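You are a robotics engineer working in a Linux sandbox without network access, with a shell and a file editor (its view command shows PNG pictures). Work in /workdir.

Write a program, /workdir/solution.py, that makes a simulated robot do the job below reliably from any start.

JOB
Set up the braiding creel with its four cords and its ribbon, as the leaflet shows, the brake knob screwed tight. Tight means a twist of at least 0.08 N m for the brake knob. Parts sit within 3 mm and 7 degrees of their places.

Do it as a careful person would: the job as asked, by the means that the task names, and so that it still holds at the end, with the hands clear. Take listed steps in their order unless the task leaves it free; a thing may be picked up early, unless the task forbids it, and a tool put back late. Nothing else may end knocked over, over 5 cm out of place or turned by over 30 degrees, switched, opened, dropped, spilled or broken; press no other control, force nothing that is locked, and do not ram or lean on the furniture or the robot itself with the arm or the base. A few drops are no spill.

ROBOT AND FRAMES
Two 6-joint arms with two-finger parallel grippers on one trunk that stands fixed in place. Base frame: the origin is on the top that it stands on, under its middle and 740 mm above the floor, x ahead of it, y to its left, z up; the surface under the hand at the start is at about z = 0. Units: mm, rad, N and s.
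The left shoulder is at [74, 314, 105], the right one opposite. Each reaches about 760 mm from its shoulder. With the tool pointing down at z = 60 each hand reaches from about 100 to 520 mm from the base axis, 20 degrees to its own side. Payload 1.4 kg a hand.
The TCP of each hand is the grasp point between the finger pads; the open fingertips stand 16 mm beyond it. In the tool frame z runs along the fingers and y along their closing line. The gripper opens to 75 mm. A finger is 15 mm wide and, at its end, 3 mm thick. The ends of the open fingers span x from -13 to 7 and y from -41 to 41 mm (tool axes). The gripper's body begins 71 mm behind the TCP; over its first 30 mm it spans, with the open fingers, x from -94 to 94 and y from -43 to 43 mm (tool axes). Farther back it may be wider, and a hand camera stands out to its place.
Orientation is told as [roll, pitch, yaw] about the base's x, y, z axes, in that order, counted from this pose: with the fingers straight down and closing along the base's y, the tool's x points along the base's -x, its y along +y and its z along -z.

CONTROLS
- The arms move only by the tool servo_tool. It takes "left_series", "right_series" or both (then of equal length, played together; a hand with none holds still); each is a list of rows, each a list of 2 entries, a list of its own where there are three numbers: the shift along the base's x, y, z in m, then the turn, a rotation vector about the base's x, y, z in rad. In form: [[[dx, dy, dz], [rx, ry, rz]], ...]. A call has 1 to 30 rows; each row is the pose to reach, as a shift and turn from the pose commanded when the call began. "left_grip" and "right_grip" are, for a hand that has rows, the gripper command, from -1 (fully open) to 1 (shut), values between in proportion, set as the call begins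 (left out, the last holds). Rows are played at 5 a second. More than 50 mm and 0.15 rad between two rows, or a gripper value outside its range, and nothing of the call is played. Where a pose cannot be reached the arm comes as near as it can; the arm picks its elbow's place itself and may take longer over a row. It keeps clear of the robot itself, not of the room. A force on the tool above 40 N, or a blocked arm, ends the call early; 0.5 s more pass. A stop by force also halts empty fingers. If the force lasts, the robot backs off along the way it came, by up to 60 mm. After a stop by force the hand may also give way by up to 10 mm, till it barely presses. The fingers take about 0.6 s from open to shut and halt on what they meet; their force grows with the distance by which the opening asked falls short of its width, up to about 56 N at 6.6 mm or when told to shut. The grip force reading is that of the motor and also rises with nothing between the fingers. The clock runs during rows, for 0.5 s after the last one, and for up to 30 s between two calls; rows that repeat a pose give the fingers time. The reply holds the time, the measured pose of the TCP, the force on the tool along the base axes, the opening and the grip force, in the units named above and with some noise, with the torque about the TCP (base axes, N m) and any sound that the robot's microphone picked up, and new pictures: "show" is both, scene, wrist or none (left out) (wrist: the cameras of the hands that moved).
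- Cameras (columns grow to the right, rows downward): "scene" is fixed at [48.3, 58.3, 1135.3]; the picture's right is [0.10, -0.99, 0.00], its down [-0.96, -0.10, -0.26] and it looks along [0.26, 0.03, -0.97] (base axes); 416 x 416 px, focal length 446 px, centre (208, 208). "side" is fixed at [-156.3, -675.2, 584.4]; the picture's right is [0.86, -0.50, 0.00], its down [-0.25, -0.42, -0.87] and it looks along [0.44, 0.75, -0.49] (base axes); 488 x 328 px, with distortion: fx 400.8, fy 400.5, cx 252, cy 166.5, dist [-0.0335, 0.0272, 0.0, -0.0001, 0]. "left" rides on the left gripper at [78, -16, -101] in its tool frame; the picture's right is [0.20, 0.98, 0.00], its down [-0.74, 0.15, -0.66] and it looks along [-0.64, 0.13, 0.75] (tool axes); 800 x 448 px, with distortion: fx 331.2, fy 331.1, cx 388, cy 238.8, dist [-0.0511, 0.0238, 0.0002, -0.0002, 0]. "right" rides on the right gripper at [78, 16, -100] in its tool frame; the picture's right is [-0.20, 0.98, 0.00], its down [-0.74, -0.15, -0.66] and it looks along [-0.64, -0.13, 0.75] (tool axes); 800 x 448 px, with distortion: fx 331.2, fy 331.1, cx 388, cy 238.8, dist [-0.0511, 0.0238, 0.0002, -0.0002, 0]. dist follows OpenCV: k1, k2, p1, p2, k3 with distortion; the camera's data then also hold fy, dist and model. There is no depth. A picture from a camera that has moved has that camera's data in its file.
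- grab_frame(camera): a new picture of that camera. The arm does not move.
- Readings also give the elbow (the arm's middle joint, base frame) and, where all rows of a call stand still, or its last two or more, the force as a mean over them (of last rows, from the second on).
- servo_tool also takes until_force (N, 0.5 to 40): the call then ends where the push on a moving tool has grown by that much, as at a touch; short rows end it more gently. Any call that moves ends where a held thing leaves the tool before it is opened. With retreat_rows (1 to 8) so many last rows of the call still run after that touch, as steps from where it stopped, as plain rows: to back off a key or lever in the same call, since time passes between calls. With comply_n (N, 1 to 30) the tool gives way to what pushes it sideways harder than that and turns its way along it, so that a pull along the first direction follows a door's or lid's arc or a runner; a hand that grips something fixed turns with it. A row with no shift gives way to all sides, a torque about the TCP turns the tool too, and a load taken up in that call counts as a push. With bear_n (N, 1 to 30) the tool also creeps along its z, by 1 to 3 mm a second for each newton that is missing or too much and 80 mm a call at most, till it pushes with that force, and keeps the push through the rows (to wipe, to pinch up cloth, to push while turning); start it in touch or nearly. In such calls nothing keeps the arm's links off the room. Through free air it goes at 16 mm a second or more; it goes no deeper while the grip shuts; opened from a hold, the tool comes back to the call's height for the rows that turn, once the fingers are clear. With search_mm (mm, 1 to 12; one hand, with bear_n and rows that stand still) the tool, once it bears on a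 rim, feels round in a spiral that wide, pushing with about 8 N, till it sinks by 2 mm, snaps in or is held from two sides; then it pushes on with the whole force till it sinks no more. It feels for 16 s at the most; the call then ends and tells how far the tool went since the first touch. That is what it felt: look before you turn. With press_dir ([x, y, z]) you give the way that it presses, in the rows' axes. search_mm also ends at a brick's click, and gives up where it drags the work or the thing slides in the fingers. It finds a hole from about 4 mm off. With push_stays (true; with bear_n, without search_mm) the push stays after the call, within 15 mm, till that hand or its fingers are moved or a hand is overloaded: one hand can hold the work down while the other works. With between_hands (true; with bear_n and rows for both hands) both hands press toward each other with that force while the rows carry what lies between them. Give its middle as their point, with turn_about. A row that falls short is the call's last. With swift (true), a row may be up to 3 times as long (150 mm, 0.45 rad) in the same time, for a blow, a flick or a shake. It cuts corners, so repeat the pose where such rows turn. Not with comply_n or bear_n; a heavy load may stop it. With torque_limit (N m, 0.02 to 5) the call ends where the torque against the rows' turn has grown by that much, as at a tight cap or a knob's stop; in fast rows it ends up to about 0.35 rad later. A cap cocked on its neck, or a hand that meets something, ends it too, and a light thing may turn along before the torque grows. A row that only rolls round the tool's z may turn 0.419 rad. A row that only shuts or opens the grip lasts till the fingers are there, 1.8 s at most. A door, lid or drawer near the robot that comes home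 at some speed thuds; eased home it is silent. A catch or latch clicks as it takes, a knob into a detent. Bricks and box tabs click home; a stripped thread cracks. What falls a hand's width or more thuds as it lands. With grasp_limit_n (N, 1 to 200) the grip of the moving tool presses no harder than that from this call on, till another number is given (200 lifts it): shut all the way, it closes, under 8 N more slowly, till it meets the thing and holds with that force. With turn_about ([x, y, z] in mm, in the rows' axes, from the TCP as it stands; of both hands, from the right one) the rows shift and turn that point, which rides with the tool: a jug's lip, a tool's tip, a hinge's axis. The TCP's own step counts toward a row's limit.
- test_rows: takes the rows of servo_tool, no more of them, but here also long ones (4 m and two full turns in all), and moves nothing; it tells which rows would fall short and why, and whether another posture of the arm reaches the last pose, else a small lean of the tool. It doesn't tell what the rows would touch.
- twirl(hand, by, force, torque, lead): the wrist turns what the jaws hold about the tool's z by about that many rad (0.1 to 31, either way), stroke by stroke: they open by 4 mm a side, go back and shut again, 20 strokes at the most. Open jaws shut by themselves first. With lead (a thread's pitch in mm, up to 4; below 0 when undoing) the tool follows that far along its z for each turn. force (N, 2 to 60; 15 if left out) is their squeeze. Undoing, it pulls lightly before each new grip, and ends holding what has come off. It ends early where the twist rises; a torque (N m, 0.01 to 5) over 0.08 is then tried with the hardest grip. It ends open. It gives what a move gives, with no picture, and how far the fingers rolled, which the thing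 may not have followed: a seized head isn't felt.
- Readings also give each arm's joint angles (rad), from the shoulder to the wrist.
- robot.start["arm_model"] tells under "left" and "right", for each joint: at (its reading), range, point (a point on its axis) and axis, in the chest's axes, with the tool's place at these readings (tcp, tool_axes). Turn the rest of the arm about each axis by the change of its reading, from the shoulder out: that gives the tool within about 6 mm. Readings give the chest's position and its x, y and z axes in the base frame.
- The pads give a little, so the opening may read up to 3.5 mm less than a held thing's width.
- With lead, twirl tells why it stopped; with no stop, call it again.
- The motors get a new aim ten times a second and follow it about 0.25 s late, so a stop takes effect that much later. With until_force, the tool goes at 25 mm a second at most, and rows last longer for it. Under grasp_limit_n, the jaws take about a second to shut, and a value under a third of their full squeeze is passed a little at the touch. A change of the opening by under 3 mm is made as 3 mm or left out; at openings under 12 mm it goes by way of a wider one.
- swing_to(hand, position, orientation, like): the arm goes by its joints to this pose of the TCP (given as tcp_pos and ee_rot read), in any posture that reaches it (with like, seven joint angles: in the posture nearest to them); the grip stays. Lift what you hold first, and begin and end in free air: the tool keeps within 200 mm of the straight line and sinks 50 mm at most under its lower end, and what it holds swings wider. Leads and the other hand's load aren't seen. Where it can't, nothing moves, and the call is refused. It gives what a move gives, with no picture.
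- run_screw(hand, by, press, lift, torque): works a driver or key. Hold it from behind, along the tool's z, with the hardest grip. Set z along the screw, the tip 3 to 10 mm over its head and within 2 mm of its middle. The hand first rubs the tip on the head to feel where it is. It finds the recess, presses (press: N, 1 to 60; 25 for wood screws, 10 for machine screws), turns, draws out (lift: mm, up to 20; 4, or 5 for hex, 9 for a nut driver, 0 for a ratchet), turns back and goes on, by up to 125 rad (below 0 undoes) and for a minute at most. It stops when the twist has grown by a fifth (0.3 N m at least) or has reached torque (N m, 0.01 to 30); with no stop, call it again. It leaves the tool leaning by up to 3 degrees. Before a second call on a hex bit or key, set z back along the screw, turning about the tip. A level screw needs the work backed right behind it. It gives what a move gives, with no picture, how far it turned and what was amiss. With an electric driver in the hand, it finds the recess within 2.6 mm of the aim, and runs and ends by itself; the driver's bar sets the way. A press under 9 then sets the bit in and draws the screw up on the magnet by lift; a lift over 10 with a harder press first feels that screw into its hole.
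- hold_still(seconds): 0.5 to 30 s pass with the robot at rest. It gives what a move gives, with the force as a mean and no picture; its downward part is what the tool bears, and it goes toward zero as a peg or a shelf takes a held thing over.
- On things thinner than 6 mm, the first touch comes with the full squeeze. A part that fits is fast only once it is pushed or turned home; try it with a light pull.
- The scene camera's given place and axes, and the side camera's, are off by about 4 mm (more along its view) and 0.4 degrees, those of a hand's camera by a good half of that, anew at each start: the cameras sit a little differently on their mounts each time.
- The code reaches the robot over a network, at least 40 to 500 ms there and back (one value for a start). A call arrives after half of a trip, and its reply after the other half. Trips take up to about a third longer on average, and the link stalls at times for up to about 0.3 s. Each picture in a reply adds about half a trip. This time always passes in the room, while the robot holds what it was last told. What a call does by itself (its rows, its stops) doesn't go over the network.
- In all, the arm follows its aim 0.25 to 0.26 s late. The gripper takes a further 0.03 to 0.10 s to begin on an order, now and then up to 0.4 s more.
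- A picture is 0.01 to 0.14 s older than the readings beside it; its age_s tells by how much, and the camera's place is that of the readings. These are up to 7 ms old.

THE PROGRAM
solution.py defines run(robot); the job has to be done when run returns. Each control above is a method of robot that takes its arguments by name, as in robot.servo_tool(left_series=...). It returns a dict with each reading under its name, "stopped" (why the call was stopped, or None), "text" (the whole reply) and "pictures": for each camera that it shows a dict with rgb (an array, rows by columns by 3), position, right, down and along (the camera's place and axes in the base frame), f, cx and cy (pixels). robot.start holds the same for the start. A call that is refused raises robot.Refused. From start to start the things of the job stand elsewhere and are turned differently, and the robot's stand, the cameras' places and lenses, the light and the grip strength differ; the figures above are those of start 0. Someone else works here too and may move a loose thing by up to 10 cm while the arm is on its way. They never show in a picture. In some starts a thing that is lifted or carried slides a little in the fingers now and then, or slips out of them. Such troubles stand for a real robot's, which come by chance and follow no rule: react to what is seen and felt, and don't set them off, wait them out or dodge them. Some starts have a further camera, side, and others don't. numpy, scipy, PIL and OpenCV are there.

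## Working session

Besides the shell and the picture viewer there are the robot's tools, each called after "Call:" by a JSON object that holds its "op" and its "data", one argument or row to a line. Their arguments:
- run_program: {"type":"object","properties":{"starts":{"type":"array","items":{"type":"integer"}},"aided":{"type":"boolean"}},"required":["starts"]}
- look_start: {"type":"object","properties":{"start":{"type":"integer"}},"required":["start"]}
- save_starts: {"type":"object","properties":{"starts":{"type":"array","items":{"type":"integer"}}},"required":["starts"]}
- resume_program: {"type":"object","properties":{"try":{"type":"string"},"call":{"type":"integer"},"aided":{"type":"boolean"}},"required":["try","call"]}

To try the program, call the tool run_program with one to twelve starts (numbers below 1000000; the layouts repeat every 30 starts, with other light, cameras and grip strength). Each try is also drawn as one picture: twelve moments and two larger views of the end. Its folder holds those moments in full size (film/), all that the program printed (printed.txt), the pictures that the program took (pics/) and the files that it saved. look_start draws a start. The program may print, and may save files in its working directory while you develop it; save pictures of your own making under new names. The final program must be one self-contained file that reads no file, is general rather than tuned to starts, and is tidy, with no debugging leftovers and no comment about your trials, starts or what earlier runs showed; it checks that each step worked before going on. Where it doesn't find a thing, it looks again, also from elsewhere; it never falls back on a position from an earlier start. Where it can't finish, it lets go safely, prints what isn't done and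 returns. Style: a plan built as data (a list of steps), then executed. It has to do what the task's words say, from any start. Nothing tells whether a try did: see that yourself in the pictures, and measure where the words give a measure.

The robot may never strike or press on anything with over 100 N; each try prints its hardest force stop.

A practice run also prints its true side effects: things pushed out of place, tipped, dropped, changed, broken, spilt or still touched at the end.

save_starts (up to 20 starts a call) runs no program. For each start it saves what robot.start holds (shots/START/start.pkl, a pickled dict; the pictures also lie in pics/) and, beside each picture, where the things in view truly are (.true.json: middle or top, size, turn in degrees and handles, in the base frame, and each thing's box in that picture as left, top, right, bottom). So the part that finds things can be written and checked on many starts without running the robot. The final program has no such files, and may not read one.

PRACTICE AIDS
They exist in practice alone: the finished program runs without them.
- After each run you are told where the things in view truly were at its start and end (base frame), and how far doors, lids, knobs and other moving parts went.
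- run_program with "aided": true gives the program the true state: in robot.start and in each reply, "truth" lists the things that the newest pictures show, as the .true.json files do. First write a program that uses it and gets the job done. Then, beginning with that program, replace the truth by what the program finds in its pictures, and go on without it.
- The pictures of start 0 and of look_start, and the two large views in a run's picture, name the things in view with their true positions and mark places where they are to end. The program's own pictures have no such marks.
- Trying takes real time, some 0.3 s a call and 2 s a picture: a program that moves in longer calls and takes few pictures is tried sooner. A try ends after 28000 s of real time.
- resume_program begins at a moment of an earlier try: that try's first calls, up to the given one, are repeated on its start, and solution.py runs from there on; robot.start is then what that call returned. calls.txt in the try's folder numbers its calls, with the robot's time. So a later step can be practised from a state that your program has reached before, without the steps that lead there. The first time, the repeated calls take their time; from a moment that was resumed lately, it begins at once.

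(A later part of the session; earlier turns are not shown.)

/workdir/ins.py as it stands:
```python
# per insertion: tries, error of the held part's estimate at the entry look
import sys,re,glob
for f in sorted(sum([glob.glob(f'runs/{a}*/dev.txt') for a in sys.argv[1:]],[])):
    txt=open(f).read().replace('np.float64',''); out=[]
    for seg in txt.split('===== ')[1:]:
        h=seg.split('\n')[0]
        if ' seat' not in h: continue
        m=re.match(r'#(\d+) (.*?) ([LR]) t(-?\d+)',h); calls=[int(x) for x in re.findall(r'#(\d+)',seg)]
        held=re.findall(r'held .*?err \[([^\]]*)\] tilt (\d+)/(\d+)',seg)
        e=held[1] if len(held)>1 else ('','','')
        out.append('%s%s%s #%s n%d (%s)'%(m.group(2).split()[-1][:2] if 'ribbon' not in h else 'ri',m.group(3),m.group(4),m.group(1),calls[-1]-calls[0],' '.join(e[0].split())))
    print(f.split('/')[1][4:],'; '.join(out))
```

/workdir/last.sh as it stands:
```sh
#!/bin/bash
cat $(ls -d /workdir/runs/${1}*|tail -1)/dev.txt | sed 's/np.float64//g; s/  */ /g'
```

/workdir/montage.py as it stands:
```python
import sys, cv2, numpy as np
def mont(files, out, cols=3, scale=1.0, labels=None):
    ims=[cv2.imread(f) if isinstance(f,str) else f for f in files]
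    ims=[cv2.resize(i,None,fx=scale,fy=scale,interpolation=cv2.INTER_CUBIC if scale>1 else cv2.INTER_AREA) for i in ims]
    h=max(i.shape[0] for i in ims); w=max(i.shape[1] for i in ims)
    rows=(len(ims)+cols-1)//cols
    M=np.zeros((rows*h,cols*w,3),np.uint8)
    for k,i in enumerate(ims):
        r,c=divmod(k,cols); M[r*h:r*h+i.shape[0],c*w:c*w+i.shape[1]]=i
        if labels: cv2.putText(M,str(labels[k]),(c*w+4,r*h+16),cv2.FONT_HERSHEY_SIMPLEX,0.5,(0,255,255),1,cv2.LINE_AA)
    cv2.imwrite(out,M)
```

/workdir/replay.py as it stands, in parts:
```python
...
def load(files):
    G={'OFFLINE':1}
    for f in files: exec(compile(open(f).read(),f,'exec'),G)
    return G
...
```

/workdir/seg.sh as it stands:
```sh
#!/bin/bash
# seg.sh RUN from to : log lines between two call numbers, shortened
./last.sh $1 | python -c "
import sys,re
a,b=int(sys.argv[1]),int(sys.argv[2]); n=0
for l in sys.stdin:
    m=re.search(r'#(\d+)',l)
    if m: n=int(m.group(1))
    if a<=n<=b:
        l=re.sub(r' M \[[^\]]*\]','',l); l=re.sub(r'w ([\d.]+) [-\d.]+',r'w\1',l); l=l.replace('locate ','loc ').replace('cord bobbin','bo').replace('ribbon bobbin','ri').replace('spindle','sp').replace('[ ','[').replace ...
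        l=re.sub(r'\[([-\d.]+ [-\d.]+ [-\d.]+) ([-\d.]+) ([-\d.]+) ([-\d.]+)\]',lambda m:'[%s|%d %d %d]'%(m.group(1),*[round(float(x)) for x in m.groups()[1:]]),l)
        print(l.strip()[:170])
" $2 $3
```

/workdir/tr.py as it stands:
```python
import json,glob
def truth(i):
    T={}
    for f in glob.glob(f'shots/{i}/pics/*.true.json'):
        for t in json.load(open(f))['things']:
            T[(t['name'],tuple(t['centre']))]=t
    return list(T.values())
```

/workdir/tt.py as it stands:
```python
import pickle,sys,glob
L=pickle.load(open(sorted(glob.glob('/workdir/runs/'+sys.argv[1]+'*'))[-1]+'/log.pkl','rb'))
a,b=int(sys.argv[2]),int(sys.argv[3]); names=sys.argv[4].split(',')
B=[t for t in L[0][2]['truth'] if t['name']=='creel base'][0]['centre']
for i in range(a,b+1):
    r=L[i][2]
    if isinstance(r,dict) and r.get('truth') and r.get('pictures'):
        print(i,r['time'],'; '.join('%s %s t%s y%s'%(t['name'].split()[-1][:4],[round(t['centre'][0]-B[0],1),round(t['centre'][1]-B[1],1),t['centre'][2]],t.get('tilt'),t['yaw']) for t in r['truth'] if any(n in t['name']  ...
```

```bash
cd /workdir; python - <<'E'
import pickle,numpy as np,glob,re
np.set_printoptions(precision=3,suppress=True,linewidth=200)
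L=pickle.load(open('runs/030_start80/log.pkl','rb'))
print(L[437][2].keys()); print(L[437][2]['text'])
m=L[0][2]['arm_model']['left']
for k,v in m.items(): print(k,v)
for f in sorted(glob.glob('runs/0[23]*/log.pkl')):
    L=pickle.load(open(f,'rb')); n=0
    for i,(nm,k,r) in enumerate(L):
        if isinstance(r,dict) and 'out of reach' in r.get('text',''):
            t=re.search(r'(left|right) hand out of reach.*',r['text']); s=t.group(1)
            n+=1
            if n<4: print(f[5:-8],i,s,r[s+'_joint angles'],r[s+'_tcp_pos'],t.group(0)[57:150])
E
grep -l "test_rows" *.py
```

```text
dict_keys(['stopped', 'text', 'time', 'left_tcp_pos', 'left_ee_rot', 'left_contact_force', 'left_moment', 'left_width', 'left_finger_force', 'left_joint angles', 'left_elbow', 'left hand out of reach, approached as far as the arm can', 'right_tcp_pos', 'right_ee_rot', 'right_contact_force', 'right_moment', 'right_width', 'right_finger_force', 'right_joint angles', 'right_elbow', "left joints allow a turn about the tool's z of", 'chest position', 'chest axes', 'truth', 'pictures'])
time: 1069.4
left_tcp_pos: [214.2, 94.5, 127.1]
left_ee_rot: [0.255, 1.1, -2.613]
left_contact_force: [0.0, -0.6, 0.9]
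left_moment: [-0.03, 0.04, 0.0]
left_width: 8.5
left_finger_force: 38.5
left_joint angles: [1.602, 0.216, 0.0, 2.171, 1.265, 2.615, -0.869]
left_elbow: [58.3, 222.9, 363.1]
left hand out of reach, approached as far as the arm can: row 3 (row 3: the arm would meet the robot's body; short by 15.0 mm and 0.122 rad)
right_tcp_pos: [122.2, -453.7, 205.5]
right_ee_rot: [0.005, -0.269, -1.239]
right_contact_force: [0.6, -0.5, 0.7]
right_moment: [-0.03, 0.01, -0.01]
right_width: 48.2
right_finger_force: 0.0
right_joint angles: [-1.19, -0.415, 0.0, 1.81, 1.478, 1.58, 0.047]
right_elbow: [27.8, -220.1, 346.9]
left joints allow a turn about the tool's z of: [0.0, -3.142]
chest position: [0.0, 0.1, 105.1]
chest axes: [[1.0, 0.0, 0.0], [0.0, 1.0, 0.0], [0.0, 0.0, 1.0]]
at [0.00873, 0.44, 0.0, 1.3261, 1.38597, 1.56137, 0.01449]
range [[-2.58309, 3.01942], [-1.53589, 2.05949], [0.0, 0.0], [0.03491, 3.05433], [-1.53589, 1.53589], [0.03491, 3.10669], [-2.05949, 2.05949]]
point [[60.0, 300.0, -40.9], [80.0, 299.8, 0.0], [80.0, 299.8, 0.0], [192.4, 298.8, 238.9], [444.4, 296.6, 250.2], [483.1, 296.3, 175.8], [443.3, 296.3, 140.9]]
axis [[0.0, 0.0, -1.0], [0.0088, 1.0, 0.0], [0.0, 0.0, 0.0], [0.0088, 1.0, 0.0], [0.0088, 1.0, 0.0], [0.9999, -0.0088, -0.0104], [0.0105, 0.0094, 0.9999]]
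slides [False, False, False, False, False, False, False]
tcp [397.9, 294.8, 10.4]
tool_axes [[-0.9999, -0.0058, 0.0105], [-0.0059, 0.9999, -0.0093], [-0.0105, -0.0094, -0.9999]]
028_start47 473 left [1.632, 0.037, 0.0, 2.435, 1.096, 2.512, -0.967] [206.5, 143.5, 94.5]  row 4 (row 4: the arm would meet the robot's body; short by 4.0 mm and 0.0 rad)
028_start47 474 left [1.632, 0.038, 0.0, 2.443, 1.084, 2.513, -0.967] [206.7, 144.4, 92.6]  row 3 (row 3: the arm would meet the robot's body; short by 6.0 mm and 0.0 rad)
030_start67 341 left [1.588, 0.147, 0.0, 2.431, 1.182, 2.66, -0.89] [220.6, 149.5, 108.8]  row 2 (row 2: the arm would meet the robot's body; short by 3.0 mm and 0.017 rad)
030_start67 363 left [1.595, 0.15, 0.0, 2.435, 1.201, 2.67, -0.852] [219.7, 151.3, 111.1]  row 2 (row 2: the arm would meet the robot's body; short by 4.0 mm and 0.0 rad)
030_start67 365 left [1.6, 0.182, 0.0, 2.473, 1.171, 2.684, -0.848] [219.6, 157.1, 103.4]  row 1 (row 1: the arm would meet the robot's body; short by 11.0 mm and 0.017 rad)
030_start80 437 left [1.602, 0.216, 0.0, 2.171, 1.265, 2.615, -0.869] [214.2, 94.5, 127.1]  row 3 (row 3: the arm would meet the robot's body; short by 15.0 mm and 0.122 rad)
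030_start80 439 left [1.606, 0.195, 0.0, 2.182, 1.255, 2.613, -0.866] [213.4, 96.4, 128.4]  row 7 (row 7: the arm would meet the robot's body; short by 3.0 mm and 0.017 rad)
030_start80 440 left [1.609, 0.187, 0.0, 2.187, 1.244, 2.613, -0.859] [212.6, 96.1, 128.2]  row 10 (row 10: the arm would meet the robot's body; short by 4.0 mm and 0.017 rad)
```

```bash
cd /workdir; python ins.py 024 025 026 027 028 029 030 | python -c "
import sys,re
for l in sys.stdin:
    print(l.split()[0], [x.strip() for x in l.split(';') if re.search(r'sp[LR]-?(\d\d+)',x) and abs(int(re.search(r'sp[LR](-?\d+)',x).group(1)))>35])
"; for r in 93 73 69; do echo == $r; ./last.sh 030*start$r* | grep -E "^===|REFUSED" | cut -c1-130; done
```

```text
start0 []
start31 []
start32 []
start31 []
start31 []
start35 []
start37 ['spL-60 #450 n79 (-0.9 -0.2 0.3)']
start39 ['spL-68 #297 n53 (-1.1 -0.8 2.1)']
start43 []
start47 []
start52 []
start0 []
start32 []
start67 ['spL-68 #323 n77 (0.8 -0.1 0.4)']
start69 []
start73 ['spL-68 #493 n24 (0.2 -0.4 0.4)']
start80 ['spL-68 #424 n78 (-1. 0.8 0.2)']
start82 ['spL-68 #340 n32 (0.2 0.1 0.6)']
start93 ['spL-68 #379 n48 (-0. -0.2 0.5)']
== 93
===== survey #39 50s leaflet [203. -67. -0.]
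===== #39 ribbon bobbin R t32 p56 r-51/4 c1.6 [ 55 -430 9]>[ 0 15 73] seat 1s
=== entered #59 ribbon bobbin calls 11 inject [2.2 2.2 0. ]
===== #65 brake disc R t8 p38 r0/-6 c3.8 [ -52 -428 9]>[ -65 -160 9] 4s
===== #80 brake disc L t8 p38 r-3/2 c0.6 [ -66 -162 9]>[ 0 15 91] seat 1s
=== entered #101 brake disc calls 9 inject [-2.8 0.7 0. ]
===== #106 brake knob R t32 p32 r6/-6 c4.2 [ 38 -365 9]>[ -5 -115 9] 2s
===== #124 brake knob L t8 p32 r-13/2 c0.4 [ -5 -116 9]>[ 0 15 102] seat 0s
=== entered #147 brake knob calls 9 inject [0. 0. 0.]
===== TROUBLE #214 the left arm was stopped: stopped in row 20 (left hand): the torque grew by the amount asked; the commanded pos
===== #218 brake knob L t8 p32 r2/2 c0.8 [ 0 15 102]>[ 0 15 102] seat 0s
===== TROUBLE #227 the left arm was stopped: stopped in row 3 (left hand): the torque grew by the amount asked; the commanded pose
===== #231 spindle L t16 p10 r-1/-3 c0.2 [ 7 130 9]>[112 -12 17] seat 3s
=== entered #249 spindle calls 9 inject [ 2.1 -1.7 0. ]
===== #254 spindle L t16 p10 r-5/-6 c0.2 [177 249 0]>[66 40 17] seat 3s
=== entered #272 spindle calls 9 inject [-2.2 1.1 -0. ]
===== #277 spindle R t24 p10 r4/-3 c0.4 [ 76 -120 9]>[-66 40 17] seat 2s
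=== entered #314 spindle calls 23 inject [ 1.3 2.4 -0. ]
===== #319 spindle L t110 p10 r-12/-100 c11.6 [187 326 15]>[ -44 -103 24] 9s
===== TROUBLE #342 the spindle did not stay where it was put
===== survey #379 40s leaflet [203. -67. -0.]
===== #379 spindle L t-68 p10 r92/-64 c5.0 [ -39 -114 24]>[-112 -12 17] seat 15s
=== entered #422 spindle calls 35 inject [-2.4 -1.8 0. ]
===== #427 cord bobbin L t24 p44 r0/-17 c0.4 [-95 328 9]>[112 -12 43] seat 3s
===== TROUBLE #430 the cord bobbin is not where it was
===== survey #460 19s leaflet [203. -67. -0.]
===== #460 cord bobbin L t24 p44 r-4/-17 c0.4 [-53 173 9]>[112 -12 43] seat 3s
=== entered #484 cord bobbin calls 17 inject [ 1.7 -3. -0. ]
===== #492 cord bobbin L t16 p44 r-5/9 c0.2 [ 95 335 9]>[66 40 43] seat 1s
=== entered #512 cord bobbin calls 9 inject [ 2.2 -0.1 -0. ]
===== #517 cord bobbin L t8 p44 r2/4 c0.0 [-128 179 9]>[-66 40 43] seat 0s
=== entered #533 cord bobbin calls 9 inject [ 2.6 -1.7 0. ]
===== #541 cord bobbin L t8 p44 r5/3 c0.0 [-92 262 9]>[-112 -12 43] seat 0s
=== entered #557 cord bobbin calls 9 inject [ 2.8 -1.6 0. ]
===== #565 comb R t16 p8 r-87/47 c1.4 [ 70 -335 9]>[ 0 -52 33] seat 0s
=== entered #601 comb calls 21 inject [-3.4 0.4 -0. ]
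===== TROUBLE #612 the comb does not sit in its place
===== survey #640 11s leaflet [203. -67. -0.]
===== #640 comb L t16 p8 r43/43 c0.6 [ 8 -52 40]>[ 0 -52 33] seat 0s
=== entered #685 comb calls 36 inject [-2.2 0.4 -0. ]
===== TROUBLE #695 the comb does not sit in its place
===== survey #732 23s leaflet [203. -67. -0.]
===== #732 comb L t16 p8 r42/43 c0.6 [ 11 -53 40]>[ 0 -52 33] seat 0s
=== entered #750 comb calls 9 inject [ 3.2 -0.7 0. ]
===== TROUBLE #760 a part has left its place
== 73
===== survey #39 57s leaflet [178. -51. -0.]
===== #39 ribbon bobbin R t32 p56 r-37/7 c1.5 [ -77 -380 9]>[ 0 15 73] seat 2s
=== entered #79 ribbon bobbin calls 31 inject [-2.3 -2.5 0. ]
===== #85 brake disc R t0 p38 r5/-2 c4.2 [ -71 -497 9]>[ -65 -160 9] 4s
===== #102 brake disc L t8 p38 r7/-2 c0.9 [ -65 -159 9]>[ 0 15 91] seat 1s
=== entered #124 brake disc calls 9 inject [ 1.6 -1.5 -0. ]
===== #129 brake knob R t8 p32 r0/-32 c4.4 [ 119 -398 9]>[ -5 -115 9] 1s
===== TROUBLE #140 the right arm was stopped: stopped in row 5 (right hand): the held thing left the tool; the commanded pose is n
===== TROUBLE #142 the brake knob has left the fingers
===== survey #178 51s leaflet [178. -51. -0.]
===== #178 brake knob R t8 p32 r6/-32 c4.1 [ 123 -399 9]>[ -5 -115 9] 1s
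===== TROUBLE #181 the brake knob is not where it was
===== survey #217 49s leaflet [178. -51. -0.]
===== #217 brake knob R t16 p32 r-12/-18 c4.3 [ 94 -448 9]>[ -5 -115 9] 2s
===== #233 brake knob L t8 p32 r-2/-2 c1.4 [ -8 -117 9]>[ 0 15 102] seat 0s
=== entered #269 brake knob calls 20 inject [0. 0. 0.]
===== TROUBLE #338 the left arm was stopped: stopped in row 20 (left hand): the torque grew by the amount asked; the commanded pos
===== #342 brake knob L t8 p32 r-2/-2 c2.9 [ 0 15 102]>[ 0 15 102] seat 0s
===== TROUBLE #353 the left arm was stopped: stopped in row 3 (left hand): the torque grew by the amount asked; the commanded pose
===== #357 spindle L t24 p10 r4/-20 c0.4 [ 49 363 9]>[112 -12 17] seat 3s
=== entered #377 spindle calls 9 inject [-0.8 1.8 0. ]
===== #382 spindle L t16 p10 r5/5 c0.2 [ 90 308 9]>[66 40 17] seat 1s
=== entered #402 spindle calls 9 inject [ 1.5 -1.6 0. ]
===== #407 spindle R t32 p10 r-4/0 c0.8 [ 136 -144 9]>[-66 40 17] seat 3s
=== entered #430 spindle calls 9 inject [ 0.7 1.7 -0. ]
===== TROUBLE #435 no spindle is to be seen
===== survey #478 49s leaflet [178. -51. -0.]
===== #478 spindle L t110 p10 r-33/-105 c11.9 [121 97 26]>[ -44 -103 24] 11s
===== #493 spindle L t-68 p10 r90/-51 c5.1 [ -44 -102 24]>[-112 -12 17] seat 14s
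=== entered #512 spindle calls 10 inject [ 3. 1.3 -0. ]
===== #517 cord bobbin L t24 p44 r1/-20 c0.4 [-39 236 9]>[112 -12 43] seat 3s
=== entered #535 cord bobbin calls 9 inject [-1.5 2.8 -0. ]
===== #543 cord bobbin L t16 p44 r-1/5 c0.2 [-67 310 9]>[66 40 43] seat 1s
=== entered #560 cord bobbin calls 9 inject [ 2.5 -1.3 -0. ]
===== #568 cord bobbin L t8 p44 r6/-1 c0.1 [-57 136 9]>[-66 40 43] seat 0s
=== entered #584 cord bobbin calls 9 inject [ 2. -0.3 -0. ]
===== #592 cord bobbin L t42 p44 r-11/-3 c2.4 [162 287 8]>[-112 -12 43] seat 2s
===== TROUBLE #605 the left arm was stopped: stopped in row 1 (left hand): the held thing left the tool; the commanded pose is now
=== entered #605 cord bobbin calls 2 inject [0. 0. 0.]
===== TROUBLE #607 the cord bobbin has left the fingers
===== survey #643 26s leaflet [179. -51. -0.]
===== #643 cord bobbin L t-60 p44 r-17/-84 c3.4 [226 268 22]>[-112 -12 43] seat 1s
=== entered #662 cord bobbin calls 10 inject [-2.2 -0.9 -0. ]
===== #670 comb R t16 p8 r-85/49 c0.9 [ 70 -335 9]>[ 0 -52 33] seat 0s
=== entered #690 comb calls 9 inject [-1.9 -0.6 -0. ]
== 69
===== survey #39 51s leaflet [183. -53. -0.]
===== #39 ribbon bobbin L t32 p56 r14/-2 c1.3 [ -95 -337 9]>[ 0 15 73] seat 2s
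===== TROUBLE #118 the ribbon bobbin does not go in
=== entered #118 ribbon bobbin calls 68 inject [-2.8 1.4 -0. ]
===== survey #163 48s leaflet [183. -52. -0.]
===== #163 ribbon bobbin L t32 p56 r25/-2 c1.5 [ -93 -338 9]>[ 0 15 73] seat 2s
=== entered #180 ribbon bobbin calls 9 inject [ 3.2 -1.4 0. ]
===== #186 brake disc R t8 p38 r1/7 c3.6 [ 127 -308 9]>[ -5 -160 9] 3s
===== #204 brake disc L t8 p38 r2/-2 c0.7 [ -5 -160 9]>[ 0 15 91] seat 1s
=== entered #227 brake disc calls 9 inject [ 2.7 -0.7 -0. ]
===== #232 brake knob R t0 p32 r19/-2 c3.6 [ 56 -447 9]>[ -65 -160 9] 1s
===== TROUBLE #245 the right arm was stopped: stopped in row 23 (right hand): the held thing left the tool; the commanded pose is 
===== TROUBLE #247 the brake knob has left the fingers
===== survey #293 51s leaflet [183. -52. -0.]
===== #293 spindle L t8 p10 r4/4 c0.0 [ 31 104 9]>[-65 235 9] 1s
===== TROUBLE #310 no way to bring a brake knob to its place
===== survey #356 48s leaflet [183. -52. -0.]
===== TROUBLE #356 no way to bring a brake knob to its place
===== survey #400 47s leaflet [183. -52. -0.]
===== TROUBLE #400 no way to bring a brake knob to its place
```

```bash
cd /workdir; ./seg.sh 030*start69 240 294 | grep -v "^look" | cut -c1-200; python tt.py 030_start69 236 300 knob | awk 'NR<4||NR%5==0'
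```

```text
#240 miss [0.4 -0.9 1.4|-1 -6 -2] F [0.6 -0.9 1.2] w47.9
#241 miss [-0.6 -0.7 0.6|-2 0 -2] F [-0.9 -0.2 0.2] w47.9
#242 grip F [-1.8 -0.3 0.8] w31.2
loc brake knob 0.71 [-1. -0.3 -0.3|0 -2 0] [54.9 -448.3 9.3] err [-0.2 -0.3 -0.2] tilt 0/0
loc brake knob 0.75 [0.8 -2.3 -0.2|-165 -143 -2] [56.7 -450.3 9.5] err [0.2 -0.6 -0.3] tilt 0/13
regard [55.2 -448.4 8.3] err [0.2 -0.4 -1.2] tilt 0/0
#245 servo_tool: heard: thud | stopped in row 23 (right hand): the held thing left the tool; the commanded pose is now the measured one stopped in row 23 (right hand): th
===== TROUBLE #245 the right arm was stopped: stopped in row 23 (right hand): the held thing left the tool; the commanded pose is now the measured one
#247 grip F [0.2 -0.3 -0.1] w0.0 [-60.9 -155.7 71.8]
===== TROUBLE #247 the brake knob has left the fingers
#248 grip F [0.1 -0.3 -0.7] w48.6
seated bobbin 390/483 e disc 308/390
leads comb 13 0.69[70 -334 36] t1 0.15[150 -73 36] t0 0.00[237 -239 27] t0
leads brake knob 13 0.86[-19 -129 20] t180 0.85[-19 -129 20] t180 0.84[-19 -129 20] t180
leads bo 13 0.84[-59 300 34] t0 0.84[-59 300 34] t0 0.83[-118 148 34] t0 0.82[-118 148 34] t0 0.78[-45 140 34] t0 0.77[-45 140 34] t0
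leads sp 13 0.77[67 288 52] t0 0.75[73 331 52] t0 0.72[31 104 52] t0 0.61[110 82 35] t60 0.39[109 89 32] t85 0.36[117 60 40] t104
leads brake knob 13 0.86[-19 -129 20] t180 0.85[-19 -129 20] t180 0.84[-19 -129 20] t180
leads brake knob 3 0.81[-18 -129 20] t180 0.81[-18 -129 20] t180 0.81[-18 -129 20] t180
leads sp 13 0.60[112 81 33] t61 0.48[110 82 34] t89 0.35[116 60 40] t104 0.13[222 410 10] t97 0.10[234 -494 10] t97 0.10[228 -494 10] t97
leads sp 3 0.80[112 81 32] t62 0.41[114 58 42] t111 0.00[111 118 24] t81 0.00[114 81 26] t73 0.00[109 125 24] t81
===== survey #293 51s leaflet [183. -52. -0.]
found comb [70.3 -334.1 9.4] True err [-0. 1. 0.4] tilt 0/1
found bo [-58.9 299.6 9.2] True err [0.1 -0.4 0.2] tilt 0/0
found bo [-117.8 147.5 9.3] True err [0.2 -0.5 0.3] tilt 0/0
found bo [-45. 139.8 9.2] True err [0. -0.3 0.2] tilt 0/0
found bo [138. 284.9 9.] True err [0. -0.1 0.] tilt 0/0
found sp [67. 287.7 9.] True err [0. -0.3 -0.] tilt 0/0
found sp [72.9 330.7 9.] True err [-0.1 -0.3 -0.] tilt 0/0
found sp [30.9 103.9 9.1] True err [-0.1 -0.1 0.1] tilt 0/0
found brake knob [-18.2 -129.1 30.] True err [-0.2 0.9 -0.5] tilt 180/180
found sp [109.1 118.1 12.6] False err [-0.2 0.1 0.2] tilt 62/62
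===== #293 sp L t8 p10 r4/4 c0.0 [31 104 9]>[-65 235 9] 1s
239 489.1 knob [55.0, -447.0, 20.0] t0 y-143.0
243 494.3 knob [55.0, -448.0, 20.0] t0 y-143.0
252 518.0 knob [-18.0, -130.0, 20.0] t180 y-3.0
256 526.6 knob [-18.0, -130.0, 20.0] t180 y-3.0
267 548.8 knob [-18.0, -130.0, 20.0] t180 y-3.0Traceback (most recent call last):
  File "/workdir/tt.py", line 8, in <module>
    print(i,r['time'],'; '.join('%s %s t%s y%s'%(t['name'].split()[-1][:4],[round(t['centre'][0]-B[0],1),round(t['centre'][1]-B[1],1),t['centre'][2]],t.get('tilt'),t['yaw']) for t in r['truth'] if any(n in t['name'] for n in names)))
            ~^^^^^^^^
KeyError: 'time'
```

```bash
cd /workdir; ./seg.sh 030*start93 330 343 | cut -c1-200; python tt.py 030_start93 336 346 spindle; ./seg.sh 030*start93 572 613 | cut -c1-200;  python tt.py 030_start93 570 613 comb,base
```

```text
#330 miss [1.9 0.9 2.1|1 -3 4] F [3.1 0.5 0.8] w26.0
#331 miss [1.7 -0.2 1.2|-1 -4 0] F [4.0 0.6 0.9] w26.0
#332 miss [1. 1. 1.6|-1 -10 2] F [2.4 0.4 -0.4] w26.0
#333 grip F [3.2 -0.3 0.1] w8.6
look l #334 [-0.1 0.4 0.4|0 0 0] 115/117 held 1/3 [188.6 326.6 13.5]err [0.6 -2.3 -1.6] tilt 96/97
loc sp 0.23 [-1.1 -0.1 -1.4|-1 -1 -5] [187.5 326.6 12.] err [-0.5 -2.6 -3.] tilt 96/97
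loc sp 0.16 [-0.4 -1. -1.2|0 -2 0] [188.1 325.6 12.3] err [0.2 -3.3 -2.7] tilt 96/97
regard [188.6 326.5 13.4] err [0.6 -2.4 -1.7] tilt 96/97
look l #338 [-0.7 0.8 0.6|-1 -8 2] 344/461 held 1/3 [-49.4 -100.3 39.1]err [-2.2 1.1 -0.1] tilt 96/97
loc sp 0.30 [0.3 0.9 -1.|0 1 1] [-49.1 -99.4 38.1] err [-1.9 2. -1.] tilt 96/97
loc sp 0.30 [0.3 1. -1.1|-7 10 7] [-49.1 -99.3 38.] err [-1.9 1.8 -0.7] tilt 96/96
regard [-49.5 -100.4 39.] err [-2.3 1.1 -0.1] tilt 96/97
#339 miss [-1.1 -0.5 1.|-4 2 2] F [0.4 -0.5 3.4] w8.6 [-44.6 -103.1 22.9]
#340 grip F [-0.5 0.1 0.8] w25.6 [-43.4 -103.7 21.8]
look l #342 [-1.2 -0.9 0.1|0 -2 -2] 355/456
loc sp 0.27 [-0.9 -7.1 0.|0 0 -134] [-44.4 -109.7 24.] err [-6.3 5.9 -0.1] tilt 97/97
===== TROUBLE #342 the sp did not stay where it was put
#343 grip F [-0.1 -0.4 -1.1] w25.6
338 815.2 spin [-79.0, -125.0, 34.0] t96 y-66.0; spin [112.0, -7.0, 59.0] t0 y84.0; spin [65.0, 44.0, 59.0] t0 y2.0; spin [-68.0, 39.0, 59.0] t0 y46.0
342 822.3 spin [-72.0, -134.0, 19.0] t97 y-63.0; spin [112.0, -7.0, 59.0] t0 y84.0; spin [65.0, 44.0, 59.0] t0 y2.0; spin [-68.0, 39.0, 59.0] t0 y46.0
#572 miss [-3.9 -1.6 -4.6|12 16 -3] F [1.8 0.1 1.1] w24.8
#573 miss [-3.5 -1.1 -2.2|10 14 -2] F [0.1 -0.1 1.1] w24.8
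look r #574 [0.2 -1. 0.1|1 -1 -1] 187/223
loc comb 0.68 [-0.2 -2.6 0.2|1 4 8] [69.9 -337.6 9.7] err [-0.6 -2.8 0.7] tilt 0/1
#575 miss [-1.7 -0.7 -1.1|2 5 -3] F [1.3 -0.1 0.8] w24.8
#576 miss [-1.3 -0.3 -0.7|0 5 -3] F [-1.9 0.4 -1.1] w24.8
#577 miss [0.4 -1.5 0.1|2 -2 -1] F [-1.3 0.0 -0.3] w24.8
#578 miss [0.2 -0.6 0.3|0 0 3] F [-0.8 -0.4 0.2] w24.8
#579 grip F [0.1 -0.8 0.3] w7.8
look r #580 [0.5 0.2 0.2|1 0 0] 223/244 held 54/80 [70.5 -337.3 10.]err [-0.1 -2.5 1.] tilt 0/1
loc comb 0.66 [-0.2 -0.2 -0.|1 3 -1] [70.3 -337.5 10.] err [-0.2 -2.7 1.] tilt 0/0
loc comb 0.59 [0.7 -1.3 3.8|34 0 -25] [71.2 -338.6 13.8] err [0.6 -4.7 4.8] tilt 0/2
regard [70.1 -337.4 9.7] err [-0.4 -2.6 0.7] tilt 0/0
look r #583 [0.5 -1.7 -0.1|-2 -1 -1] 362/447 held 97/114 [-4.4 -51.8 59.4]err [-0.7 -0.7 1.4] tilt 1/1
loc comb 0.83 [-0.4 0.3 1.1|5 -2 2] [-4.8 -51.4 60.5] err [-1.2 -0.4 2.5] tilt 1/0
loc comb 0.85 [-0.1 1.2 3.6|0 -47 18] [-4.5 -50.6 63.] err [-2.2 0.5 4.9] tilt 1/3
regard [-4.4 -51.2 60.2] err [-0.8 -0.3 2.2] tilt 1/0
#584 miss [-1.9 -0.2 -2.6|-8 0 -3] F [-1.9 -2.9 -0.9] w7.8 [-1.9 -52.6 53.4]
#585 miss [-2.2 -0.2 -4.1|-5 4 -3] F [1.1 2.0 0.1] w7.8 [-2.4 -52.5 48.7]
look r #586 [-0.7 0.5 0.5|-2 -3 1] 351/432 held 99/126 [-2.6 -52. 49.7]err [-3.8 0.3 1.7] tilt 1/0
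loc comb 0.83 [-0.3 0.3 1.1|5 -2 2] [0.4 -52.4 49.9] err [-0.8 -0.1 1.9] tilt 1/0
loc comb 0.81 [-3.4 0.3 -0.6|9 38 -7] [-2.7 -52.4 48.3] err [-2.7 -0.3 0.2] tilt 1/2
regard [0.8 -52.6 49.3] err [-0.3 -0.3 1.3] tilt 1/0
#587 miss [-0.9 -0.4 -1.4|-6 1 -6] F [-2.9 -1.3 -1.2] w7.8 [-0.9 -52.8 49.6]
#588 miss [-0.6 -1. 0.5|-6 0 -1] F [0.9 1.8 0.1] w7.8 [-0.6 -53.3 49.5]
#589 miss [-1.9 1. 7.4|11 -11 0] F [0.9 1.8 3.3] w7.8 [-1.5 -50.6 45.8]
#590 slide [-0. 0.7 -3.2|11 -11 0] F [-0.1 2.1 2.4] w7.8 [-0.3 -51.7 43.2]
#591 slide [-0.6 1.5 -3.2|9 -11 4] F [-3.6 -2.3 0.6] w7.8 [1.2 -50.6 43.2]
#592 slide [-0.5 1.3 -2.7|6 -9 6] F [-2.9 -3.0 1.3] w7.8 [0.8 -49.2 43.6]
#593 slide [1.6 1.6 -3.5|4 -13 -1] F [1.5 0.8 3.2] w7.8 [0.2 -49.6 43.]
#594 slide [2. 2.2 -4.8|11 -22 2] F [1.0 2.4 2.7] w7.8 [1.5 -50.8 42.]
#595 slide [-0.3 2.4 -3.4|7 -12 1] F [-2.8 -2.3 1.5] w7.8 [2.6 -50.3 42.9]
#596 slide [-0.7 0.8 -2.8|2 -5 3] F [-1.2 -3.2 2.1] w7.8 [1.1 -49.3 43.4]
#597 slide [2.9 0.9 -4.9|5 -18 -1] F [1.8 0.5 3.6] w7.8 [0.6 -49.8 41.7]
#598 slide [3.2 3.4 -5.4|5 -19 0] F [-0.8 -0.6 -1.9] w7.8 [2. -50.5 41.3]
#599 slide [-1.5 2.8 -4.4|7 -11 2] F [-3.5 -1.9 0.4] w7.8 [2.2 -50.2 42.]
#600 slide [-0.9 -0. -3.9|-2 -10 -2] F [2.3 1.8 1.1] w7.8 [1.6 -49.8 42.5]
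#601 slide [3.8 0.8 -5.8|5 -18 -2] F [2.1 1.6 2.5] w7.8 [0.5 -49.6 40.8]
=== entered #601 comb calls 21 inject [-3.4 0.4 -0.]
#602 miss [0.4 -0.2 8.6|0 -15 -1] F [-4.2 -3.4 2.4] w7.8 [0.9 -52.2 40.5]
#603 miss [-1. 0.8 0.6|0 -5 5] F [-0.6 -1.6 -1.2] w7.8 [0. -51.2 41.3]
#604 grip F [-2.6 -1.0 -0.7] w24.8 [0.3 -51.2 41.3]
look r #606 [0.4 -2.2 -0.2|1 -1 -2] 415/547
look l #609 [-1.3 0.3 0.6|-2 -1 -6] 443/509
look r #612 [-1.4 -1.9 -0.7|-1 -2 7] 404/503
===== TROUBLE #612 the comb does not sit in its place
574 1347.3 base [0.0, 1.0, 61.0] t0 y2.0; comb [82.0, -332.0, 36.0] t0 y-88.0
580 1355.7 base [0.0, 1.0, 61.0] t0 y2.0; comb [82.0, -332.0, 36.0] t0 y-88.0
583 1365.2 base [0.0, 1.0, 61.0] t0 y2.0; comb [-2.0, -51.0, 85.0] t1 y-178.0
586 1369.2 base [0.0, 1.0, 61.0] t0 y2.0; comb [3.0, -52.0, 75.0] t1 y-178.0
606 1399.9 base [0.0, 1.0, 61.0] t0 y2.0; comb [7.0, -51.0, 67.0] t7 y-178.0
609 1414.6 base [0.0, 1.0, 61.0] t0 y2.0; comb [7.0, -51.0, 67.0] t7 y-178.0
612 1428.5 base [0.0, 1.0, 61.0] t0 y2.0; comb [7.0, -51.0, 67.0] t7 y-178.0
```

```bash
cd /workdir; ./seg.sh 030*start93 750 770 | grep -v "^#" | cut -c1-250; python - <<'E'
import pickle
L=pickle.load(open('/workdir/runs/030_start93/log.pkl','rb'))
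B=[t for t in L[0][2]['truth'] if t['name']=='creel base'][0]['centre']
for i in range(750,len(L)):
    r=L[i][2]
    if r.get('pictures') and r.get('truth'): print(i,'; '.join('%s %s t%s'%(t['name'].split()[-1][:4],[round(t['centre'][0]-B[0]),round(t['centre'][1]-B[1]),t['centre'][2]],t.get('tilt')) for t in r['truth'] if any(n in t['name'] for n in ('spindle','comb','bobbin'))))
E
./last.sh 030*start73 | grep -E "leads spindle|survey" | cut -c1-220; ./last.sh 030*start73 | grep -E "seated"; python ins.py 028 029
```

```text
=== entered #750 comb calls 9 inject [3.2 -0.7 0.]
look l #754 [-1.4 -0.5 -0.4|0 -1 -2] 361/470
look l #756 [0.1 0.7 0.3|1 -1 -1] 296/343
look l #758 [0.5 -0.4 -0.7|1 0 1] 294/333
look l #760 [0.5 0.6 -0.2|-1 0 -1] 348/408
seated bobbin 111/271 e knob 177/236 e disc 84/193 pindle 18/31 pindle 13/29 pindle 9/32 pindle 5/16 bobbin 97/330 bobbin 150/311 bobbin 71/192 bobbin 177/293 comb 442/63
===== TROUBLE #760 a part has left its place
cpu 248 s 761 calls
754 spin [-111, -15, 59.0] t0; bobb [64, 44, 68.0] t0; spin [113, -7, 59.0] t0; bobb [-111, -16, 68.0] t0; spin [65, 44, 59.0] t0; bobb [-69, 39, 68.0] t0; spin [-68, 39, 59.0] t0; bobb [114, -6, 68.0] t0; bobb [0, 17, 82.0] t0; comb [2, -52, 60.0] t0
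756 spin [-111, -15, 59.0] t0; bobb [64, 44, 68.0] t0; spin [113, -7, 59.0] t0; bobb [-111, -16, 68.0] t0; spin [65, 44, 59.0] t0; bobb [-69, 39, 68.0] t0; spin [-68, 39, 59.0] t0; bobb [114, -6, 68.0] t0; bobb [0, 17, 82.0] t0; comb [2, -52, 60.0] t0
758 spin [-111, -15, 59.0] t0; bobb [64, 44, 68.0] t0; spin [113, -7, 59.0] t0; bobb [-111, -16, 68.0] t0; spin [65, 44, 59.0] t0; bobb [-69, 39, 68.0] t0; spin [-68, 39, 59.0] t0; bobb [114, -6, 68.0] t0; bobb [0, 17, 82.0] t0; comb [2, -52, 60.0] t0
760 spin [-111, -15, 59.0] t0; bobb [64, 44, 68.0] t0; spin [113, -7, 59.0] t0; bobb [-111, -16, 68.0] t0; spin [65, 44, 59.0] t0; bobb [-69, 39, 68.0] t0; spin [-68, 39, 59.0] t0; bobb [114, -6, 68.0] t0; bobb [0, 17, 82.0] t0; comb [2, -52, 60.0] t0
 leads spindle 13 0.78[ 90 308 51] t0 0.74[ 136 -144 51] t0 0.69[ 49 363 52] t0 0.53[ 146 -139 43] t0 0.44[ 162 -129 36] t55 0.37[151 308 19] t97
 leads spindle 13 0.26[ 20 186 35] t97 0.25[ -47 -512 24] t60 0.21[ -49 -506 20] t70 0.17[-218 -438 10] t97 0.14[ 159 -487 13] t88 0.11[ 179 -496 13] t88
===== survey #39 57s leaflet [178. -51. -0.]
 leads spindle 13 0.79[ 90 308 51] t0 0.75[ 136 -144 52] t0 0.69[ 49 363 52] t0 0.48[ 153 -134 42] t0 0.37[ 155 -133 51] t0 0.32[147 299 19] t97
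 leads spindle 13 0.19[ 241 -478 41] t60 0.18[ 206 -502 10] t97 0.18[-166 -390 13] t88 0.17[ 202 -492 23] t65 0.15[ 171 -494 13] t88 0.11[ 240 -496 10] t97
===== survey #178 51s leaflet [178. -51. -0.]
 leads spindle 13 0.78[ 90 308 51] t0 0.74[ 136 -144 51] t0 0.69[ 49 363 52] t0 0.54[ 146 -139 43] t0 0.50[ 154 -134 43] t0 0.34[147 300 19] t97
 leads spindle 13 0.22[ 239 -480 39] t68 0.20[-219 -432 10] t97 0.19[-165 -386 12] t88 0.15[ 182 -494 13] t88 0.11[ 241 -496 10] t97 0.10[ 206 -493 10] t97
===== survey #217 49s leaflet [178. -51. -0.]
 leads spindle 13 0.60[149 69 16] t106 0.20[ 234 -422 42] t76 0.19[-165 -393 12] t88 0.19[-165 -386 12] t88 0.18[-225 -426 10] t97 0.10[ 240 -496 10] t97
 leads spindle 13 0.60[149 69 16] t106 0.20[ 234 -422 42] t76 0.19[-165 -393 12] t88 0.19[-165 -386 12] t88 0.18[-225 -426 10] t97 0.10[ 240 -496 10] t97
 leads spindle 3 0.68[150 68 16] t105 0.41[140 62 19] t97 0.38[125 98 34] t53 0.35[147 80 40] t51 0.00[172 61 10] t97
===== survey #478 49s leaflet [178. -51. -0.]
===== survey #643 26s leaflet [179. -51. -0.]
 seated 
 seated bobbin 409/473 e disc 325/381
 seated bobbin 416/475 e disc 315/383
 seated bobbin 367/428 e disc 251/280 e knob 222/320 pindle 255/369 pindle 306/389 pindle 213/298
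 seated bobbin 383/442 e disc 261/291 e knob 235/334 pindle 41/95 pindle 39/81 pindle 28/75 bobbin 372/609 bobbin 409/652 bobbin 317/482 pindle 268/343
 seated bobbin 100/270 e disc 126/198 e knob 175/233 pindle 17/35 pindle 22/32 pindle 19/41 bobbin 113/243 bobbin 142/333 bobbin 341/452 pindle 0/0 comb 357/608 bobbin 86/181
start35 riR32 #39 n25 (-1.6 -1.1 -0.1); diL8 #79 n27 (1. 0.3 -2.1); knL8 #121 n105 (-0.2 0.3 0.1); spL16 #226 n26 (-0.1 0.3 -0.8); spL16 #252 n20 (1.3 -0.7 -1.6); spL8 #272 n19 (0.4 -1.8 -0.9); spL24 #291 n26 (-0.4 -0.2 0.2); boL24 #317 n25 (0.9 -0.9 -0.9); boL16 #342 n25 (0.4 -0.6 -0.7); boL8 #367 n25 (0.3 -1. 0.1); boL24 #392 n30 (-0.3 -0.4 0.1); coR24 #422 n32 (-1.3 -0.2 0.2)
start37 riR32 #39 n3 (); riR32 #78 n9 (); riR32 #132 n12 (); riR32 #189 n25 (-2. -1.3 0.3); diL8 #231 n25 (0.3 -0. -1.7); knL8 #272 n96 (-0.2 -0.1 -0.7); spL16 #368 n23 (0.7 -0.6 -0.1); spL8 #391 n22 (-0.1 -0.2 -0.4); spL8 #413 n22 (0.3 -1.4 -0.4); spL-60 #450 n79 (-0.9 -0.2 0.3); boL16 #529 n27 (1.1 -1.6 0.1); boL16 #556 n28 (1.6 -0.7 -0.9); boL8 #584 n22 (-0.1 -0.8 0.1); boL24 #606 n29 (-0.1 -0.6 -0.1); coL32 #635 n33 (-0.5 0.4 -0.6)
start39 riL32 #39 n23 (-1.7 0.4 0.1); diL8 #81 n26 (1.1 -0.1 -1.5); knL8 #123 n102 (-0.3 0.3 0.1); spL24 #225 n22 (0.1 -0.3 -1.4); spL16 #247 n25 (0.4 -0.4 -0.5); spL8 #272 n25 (-0.2 -1. 1.1); spL-68 #297 n53 (-1.1 -0.8 2.1); boL24 #350 n24 (0.9 -0.2 -0.7); boL16 #374 n66 (0.2 -0.2 0.); boL8 #440 n27 (-0.3 -0.7 -0.1); boL8 #467 n25 (-0.3 -1. 0.3); coR16 #492 n137 (-1.8 0.2 1.2)
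start43 riR32 #46 n26 (-2. -0.3 -0.4); diL8 #88 n30 (1.1 -0.4 -2.); knL8 #136 n111 (-0.6 0.4 0.5); spL24 #247 n26 (0.6 -1.5 -1.); spL16 #273 n20 (-1. -1.2 0.4); spR32 #293 n25 (0. 1. -1.5)
start47 riL32 #39 n27 (1.3 -0.3 -1.5); diL8 #82 n25 (0.4 -0.1 -1.); knL8 #125 n98 (-0.1 -0.1 0.); spL8 #223 n25 (0.9 -1.9 -0.6); spL8 #248 n24 (-0.3 -1. -0.6); spL16 #272 n25 (0.6 -1. 0.); spL16 #297 n26 (0.2 -1.5 0.1); boL16 #323 n25 (0.7 -1.6 0.1); boL8 #348 n29 (1. -1.5 -0.6); boL8 #377 n10 (); boL8 #423 n29 (0.9 -1.2 0.7); boL-60 #452 n26 (1.3 -0.9 -0.4); coL32 #478 n79 (1. -0.4 1.4)
start52 riR42 #45 n12 (); riR42 #106 n128 (-5.4 -0.1 0.1); diL8 #250 n26 (0.5 0.5 -1.8); knL8 #295 n104 (-0.7 -0.2 -0.5); knL8 #442 n17 (); knL8 #502 n18 (); spL16 #520 n24 (0.9 -0.5 0.1); spL8 #544 n26 (0.5 -0.2 -0.9); spL16 #570 n25 (-0.1 -1.3 0.)
start0 
start32 
```

```bash
cd /workdir; mkdir -p /tmp/o28 && tar xzf bak/src_028.tgz -C /tmp/o28; grep -n "FEEL" /tmp/o28/src/i_work.py | head; sed -n '/def enter/,/def confirm/p' /tmp/o28/src/i_work.py; cat t35.py; cat dev.py
```

```text
11:FEELERS = [np.zeros(3)] * 3 + [r * turn(2.4 * i * Z)[0] for i, r in enumerate(np.sqrt(np.arange(2, 18, 1.3)))]
208:        for attempt, feeler in enumerate(FEELERS):
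    def enter(self, arm, T, seat, depth):
        """Lowers the part that far into its seat; where it only lands on the rim, it is corrected and tried again."""
        self.tried.add(seat)
        self.rise(arm, 24)
        self.travel(arm, self.holding(arm, T, seat.entry + 14))
        self.regard(arm)
        for attempt, feeler in enumerate(FEELERS):
            aimed = pose(feeler) @ T
            arm.go(self.holding(arm, aimed, seat.entry + 8), step=4, free=attempt == 0)
            arm.go(self.holding(arm, aimed, seat.entry + 3), step=3)
            if attempt < 3:
                self.regard(arm)
            self.close_in(arm, self.holding(arm, aimed, seat.entry + 3), 0.8)
            arm.go(self.holding(arm, aimed, seat.entry - depth - 3), step=3, free=False)
            if self.foot(arm) < seat.entry - depth:
                return
            if attempt < 2:
                self.regard(arm, seat.entry)
            self.rise(arm, 6)
        raise Trouble(f"the {seat.kind.name} does not go in")

    def confirm(self, part, view, seat):
from dev import *
import time,sys
class R:
    def __init__(s,n): s.start=pickle.load(open(f'shots/{n%30}/start.pkl','rb'))
def showc(c):
    f=lambda T:np.degrees(c.arm.solve(T@inverse(c.grasp))[5]).round()
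    return '%s%s t%d p%d r%d/%d c%.1f%s'%(c.part.kind.name.split()[-1][:2],c.arm.side[0].upper(),np.degrees(np.arctan2(-c.grasp[0,2],-c.grasp[2,2])).round(),c.width,f(c.source),f(c.goal),c.cost,'' if c.seat else '>%s az%d'%(c.goal[:2,3].round().astype(int),np.degrees(np.arctan2(c.goal[1,2],c.goal[0,2]))))
def setup(run):
    w=Worker(R(int(run[9:]))); B=w.bench; P=true_parts(run); found=[Part(KN[n],T) for n,T in pickle.load(open(f'v/found_{run}.pkl','rb'))]
    for p in P:
        if p.t['tilt']>5:
            c=[f for f in found if f.kind is p.kind and np.linalg.norm(f.middle-p.c)<8]
            az=np.arctan2(c[0].axis[1],c[0].axis[0]) if c else (0 if p.t['tilt']>90 or p.kind is BOBBIN else -np.pi/2)
            p.T=pose(p.c,turn(az*Z)@turn(np.radians(p.t['tilt'])*Y))@pose(-p.shape.middle); p.flat=False
            print('   ',p.kind.name,p.c.round(),p.t['tilt'],np.degrees(az).round(),bool(c))
    B.parts=P; B.leaflet.T=pose((179,-60,0))
    for l in loadlog(run):
        for t in (l[2].get('truth') or []) if isinstance(l[2],dict) else []:
            if t['name']=='leaflet': lf=t
            if t['name']=='creel base': cb=t
    B.leaflet.T=pose((lf['centre'][0]-cb['centre'][0]-96,lf['centre'][1]-cb['centre'][1],0),turn(np.radians(lf['yaw']+90)*Z)); print('    leaflet',B.leaflet.p,lf['yaw'])
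    return w,B,P
if __name__=='__main__':
  for run in RUNS[int(sys.argv[1]):int(sys.argv[2])]:
    w,B,P=setup(run); s=run[9:]; t=time.time()
    if len(sys.argv)>3:
      for _,(x,) in PLAN[:3]: p=B.loose(x.kind)[0]; p.T,p.seat=x.T,x
    try:
      for name,seats in PLAN[3:4] if len(sys.argv)>3 else PLAN:
        for _ in range(8):
            empty=[x for x in seats if all(p.seat is not x for p in P)]
            if not empty: break
            t1=time.time(); c=plan_next(B,w.arms,empty); s+=' | '+showc(c)+(' (%.0fs)'%(time.time()-t1) if time.time()-t1>5 else ''); c.part.T,c.part.seat=c.goal,c.seat
    except Trouble as e: s+=' !!! '+str(e)
    print(s,'%.0fs'%(time.time()-t),flush=True)
import glob,pickle,json,os
for _f in sorted(glob.glob('/workdir/src/*.py')): exec(compile(open(_f).read(),_f,'exec'))
np.set_printoptions(precision=3,suppress=True,linewidth=170)
from montage import mont
from xlib import rot_of,Kin,J
from tr import truth
def loadlog(run): return pickle.load(open(f'/workdir/runs/{run}/log.pkl','rb'))
def draw(view,bodies,others=(),k=1,box=None,rgb=None,gamma=1.0):
    im=np.clip(view.rgb if rgb is None else rgb,0,255); im=(255*(im/255)**gamma).astype(np.uint8)[...,::-1]
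    x0,y0,x1,y1=[int(v) for v in box] if box is not None else (0,0,*view.size)
    x0=max(x0,0);y0=max(y0,0)
    im=cv2.resize(np.ascontiguousarray(im[y0:y1,x0:x1]),None,fx=k,fy=k,interpolation=cv2.INTER_CUBIC)
    for i,b in enumerate(bodies):
        _,uv,_=view.outline(b,others)
        for u in (uv-[x0,y0]+.5)*k-.5: cv2.circle(im,tuple((u*16).round().astype(int)),12 if k>1.5 else 6,[(0,255,0),(255,0,255),(0,255,255),(255,255,0)][i%4],-1,cv2.LINE_AA,4)
    return im
KN={k.name:k for k in list(globals().values()) if isinstance(k,Kind)}
def looks(*runs):
    out=[]
    for run in runs:
        for d in pickle.load(open(f'/workdir/v/looks_{run}.pkl','rb')):
            rgb=cv2.imread(d['file'])[...,::-1]; v=View({**d['pic'],'rgb':rgb}); v.raw=rgb; v.T=d['T']; v.d=d
            v.riders=[(hand_shape(round(d['width'])),inverse(d['mount']))]
            v.parts=[]
            for name,T,t,held in d['parts']:
                p=Part(KN[name],T); p.t=t; p.held=held; v.parts.append(p)
            yield v
HT={'spindle':84,'comb':54,'cord bobbin':50,'ribbon bobbin':18,'brake disc':11,'brake knob':21}
TK={'creel spindle':SPINDLE,'guide comb':COMB,'cord bobbin':BOBBIN,'ribbon bobbin':RIBBON,'brake disc':DISC,'brake knob':KNOB}
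RUNS=[r for r in sorted(os.listdir('/workdir/runs')) if r.startswith('023')]
def true_parts(run):
    L=loadlog(run); T={}
    for l in L:
        for t in (l[2].get('truth') or []) if isinstance(l[2],dict) else []: T[t['name'],tuple(t['centre'])]=t
    t=[t for t in T.values() if t['name']=='creel base'][0]; S=inverse(pose([*t['centre'][:2],0],turn(np.radians(t['yaw'])*Z))); out=[]
    for t in T.values():
        if t['name'] in TK:
            k=TK[t['name']]; p=Part(k,S@pose(t['centre'],turn(np.radians(t['yaw'])*Z))@pose(-HT[k.name]/2*Z)); p.t=t; p.c=apply(S,t['centre']); out.append(p)
    return out
```

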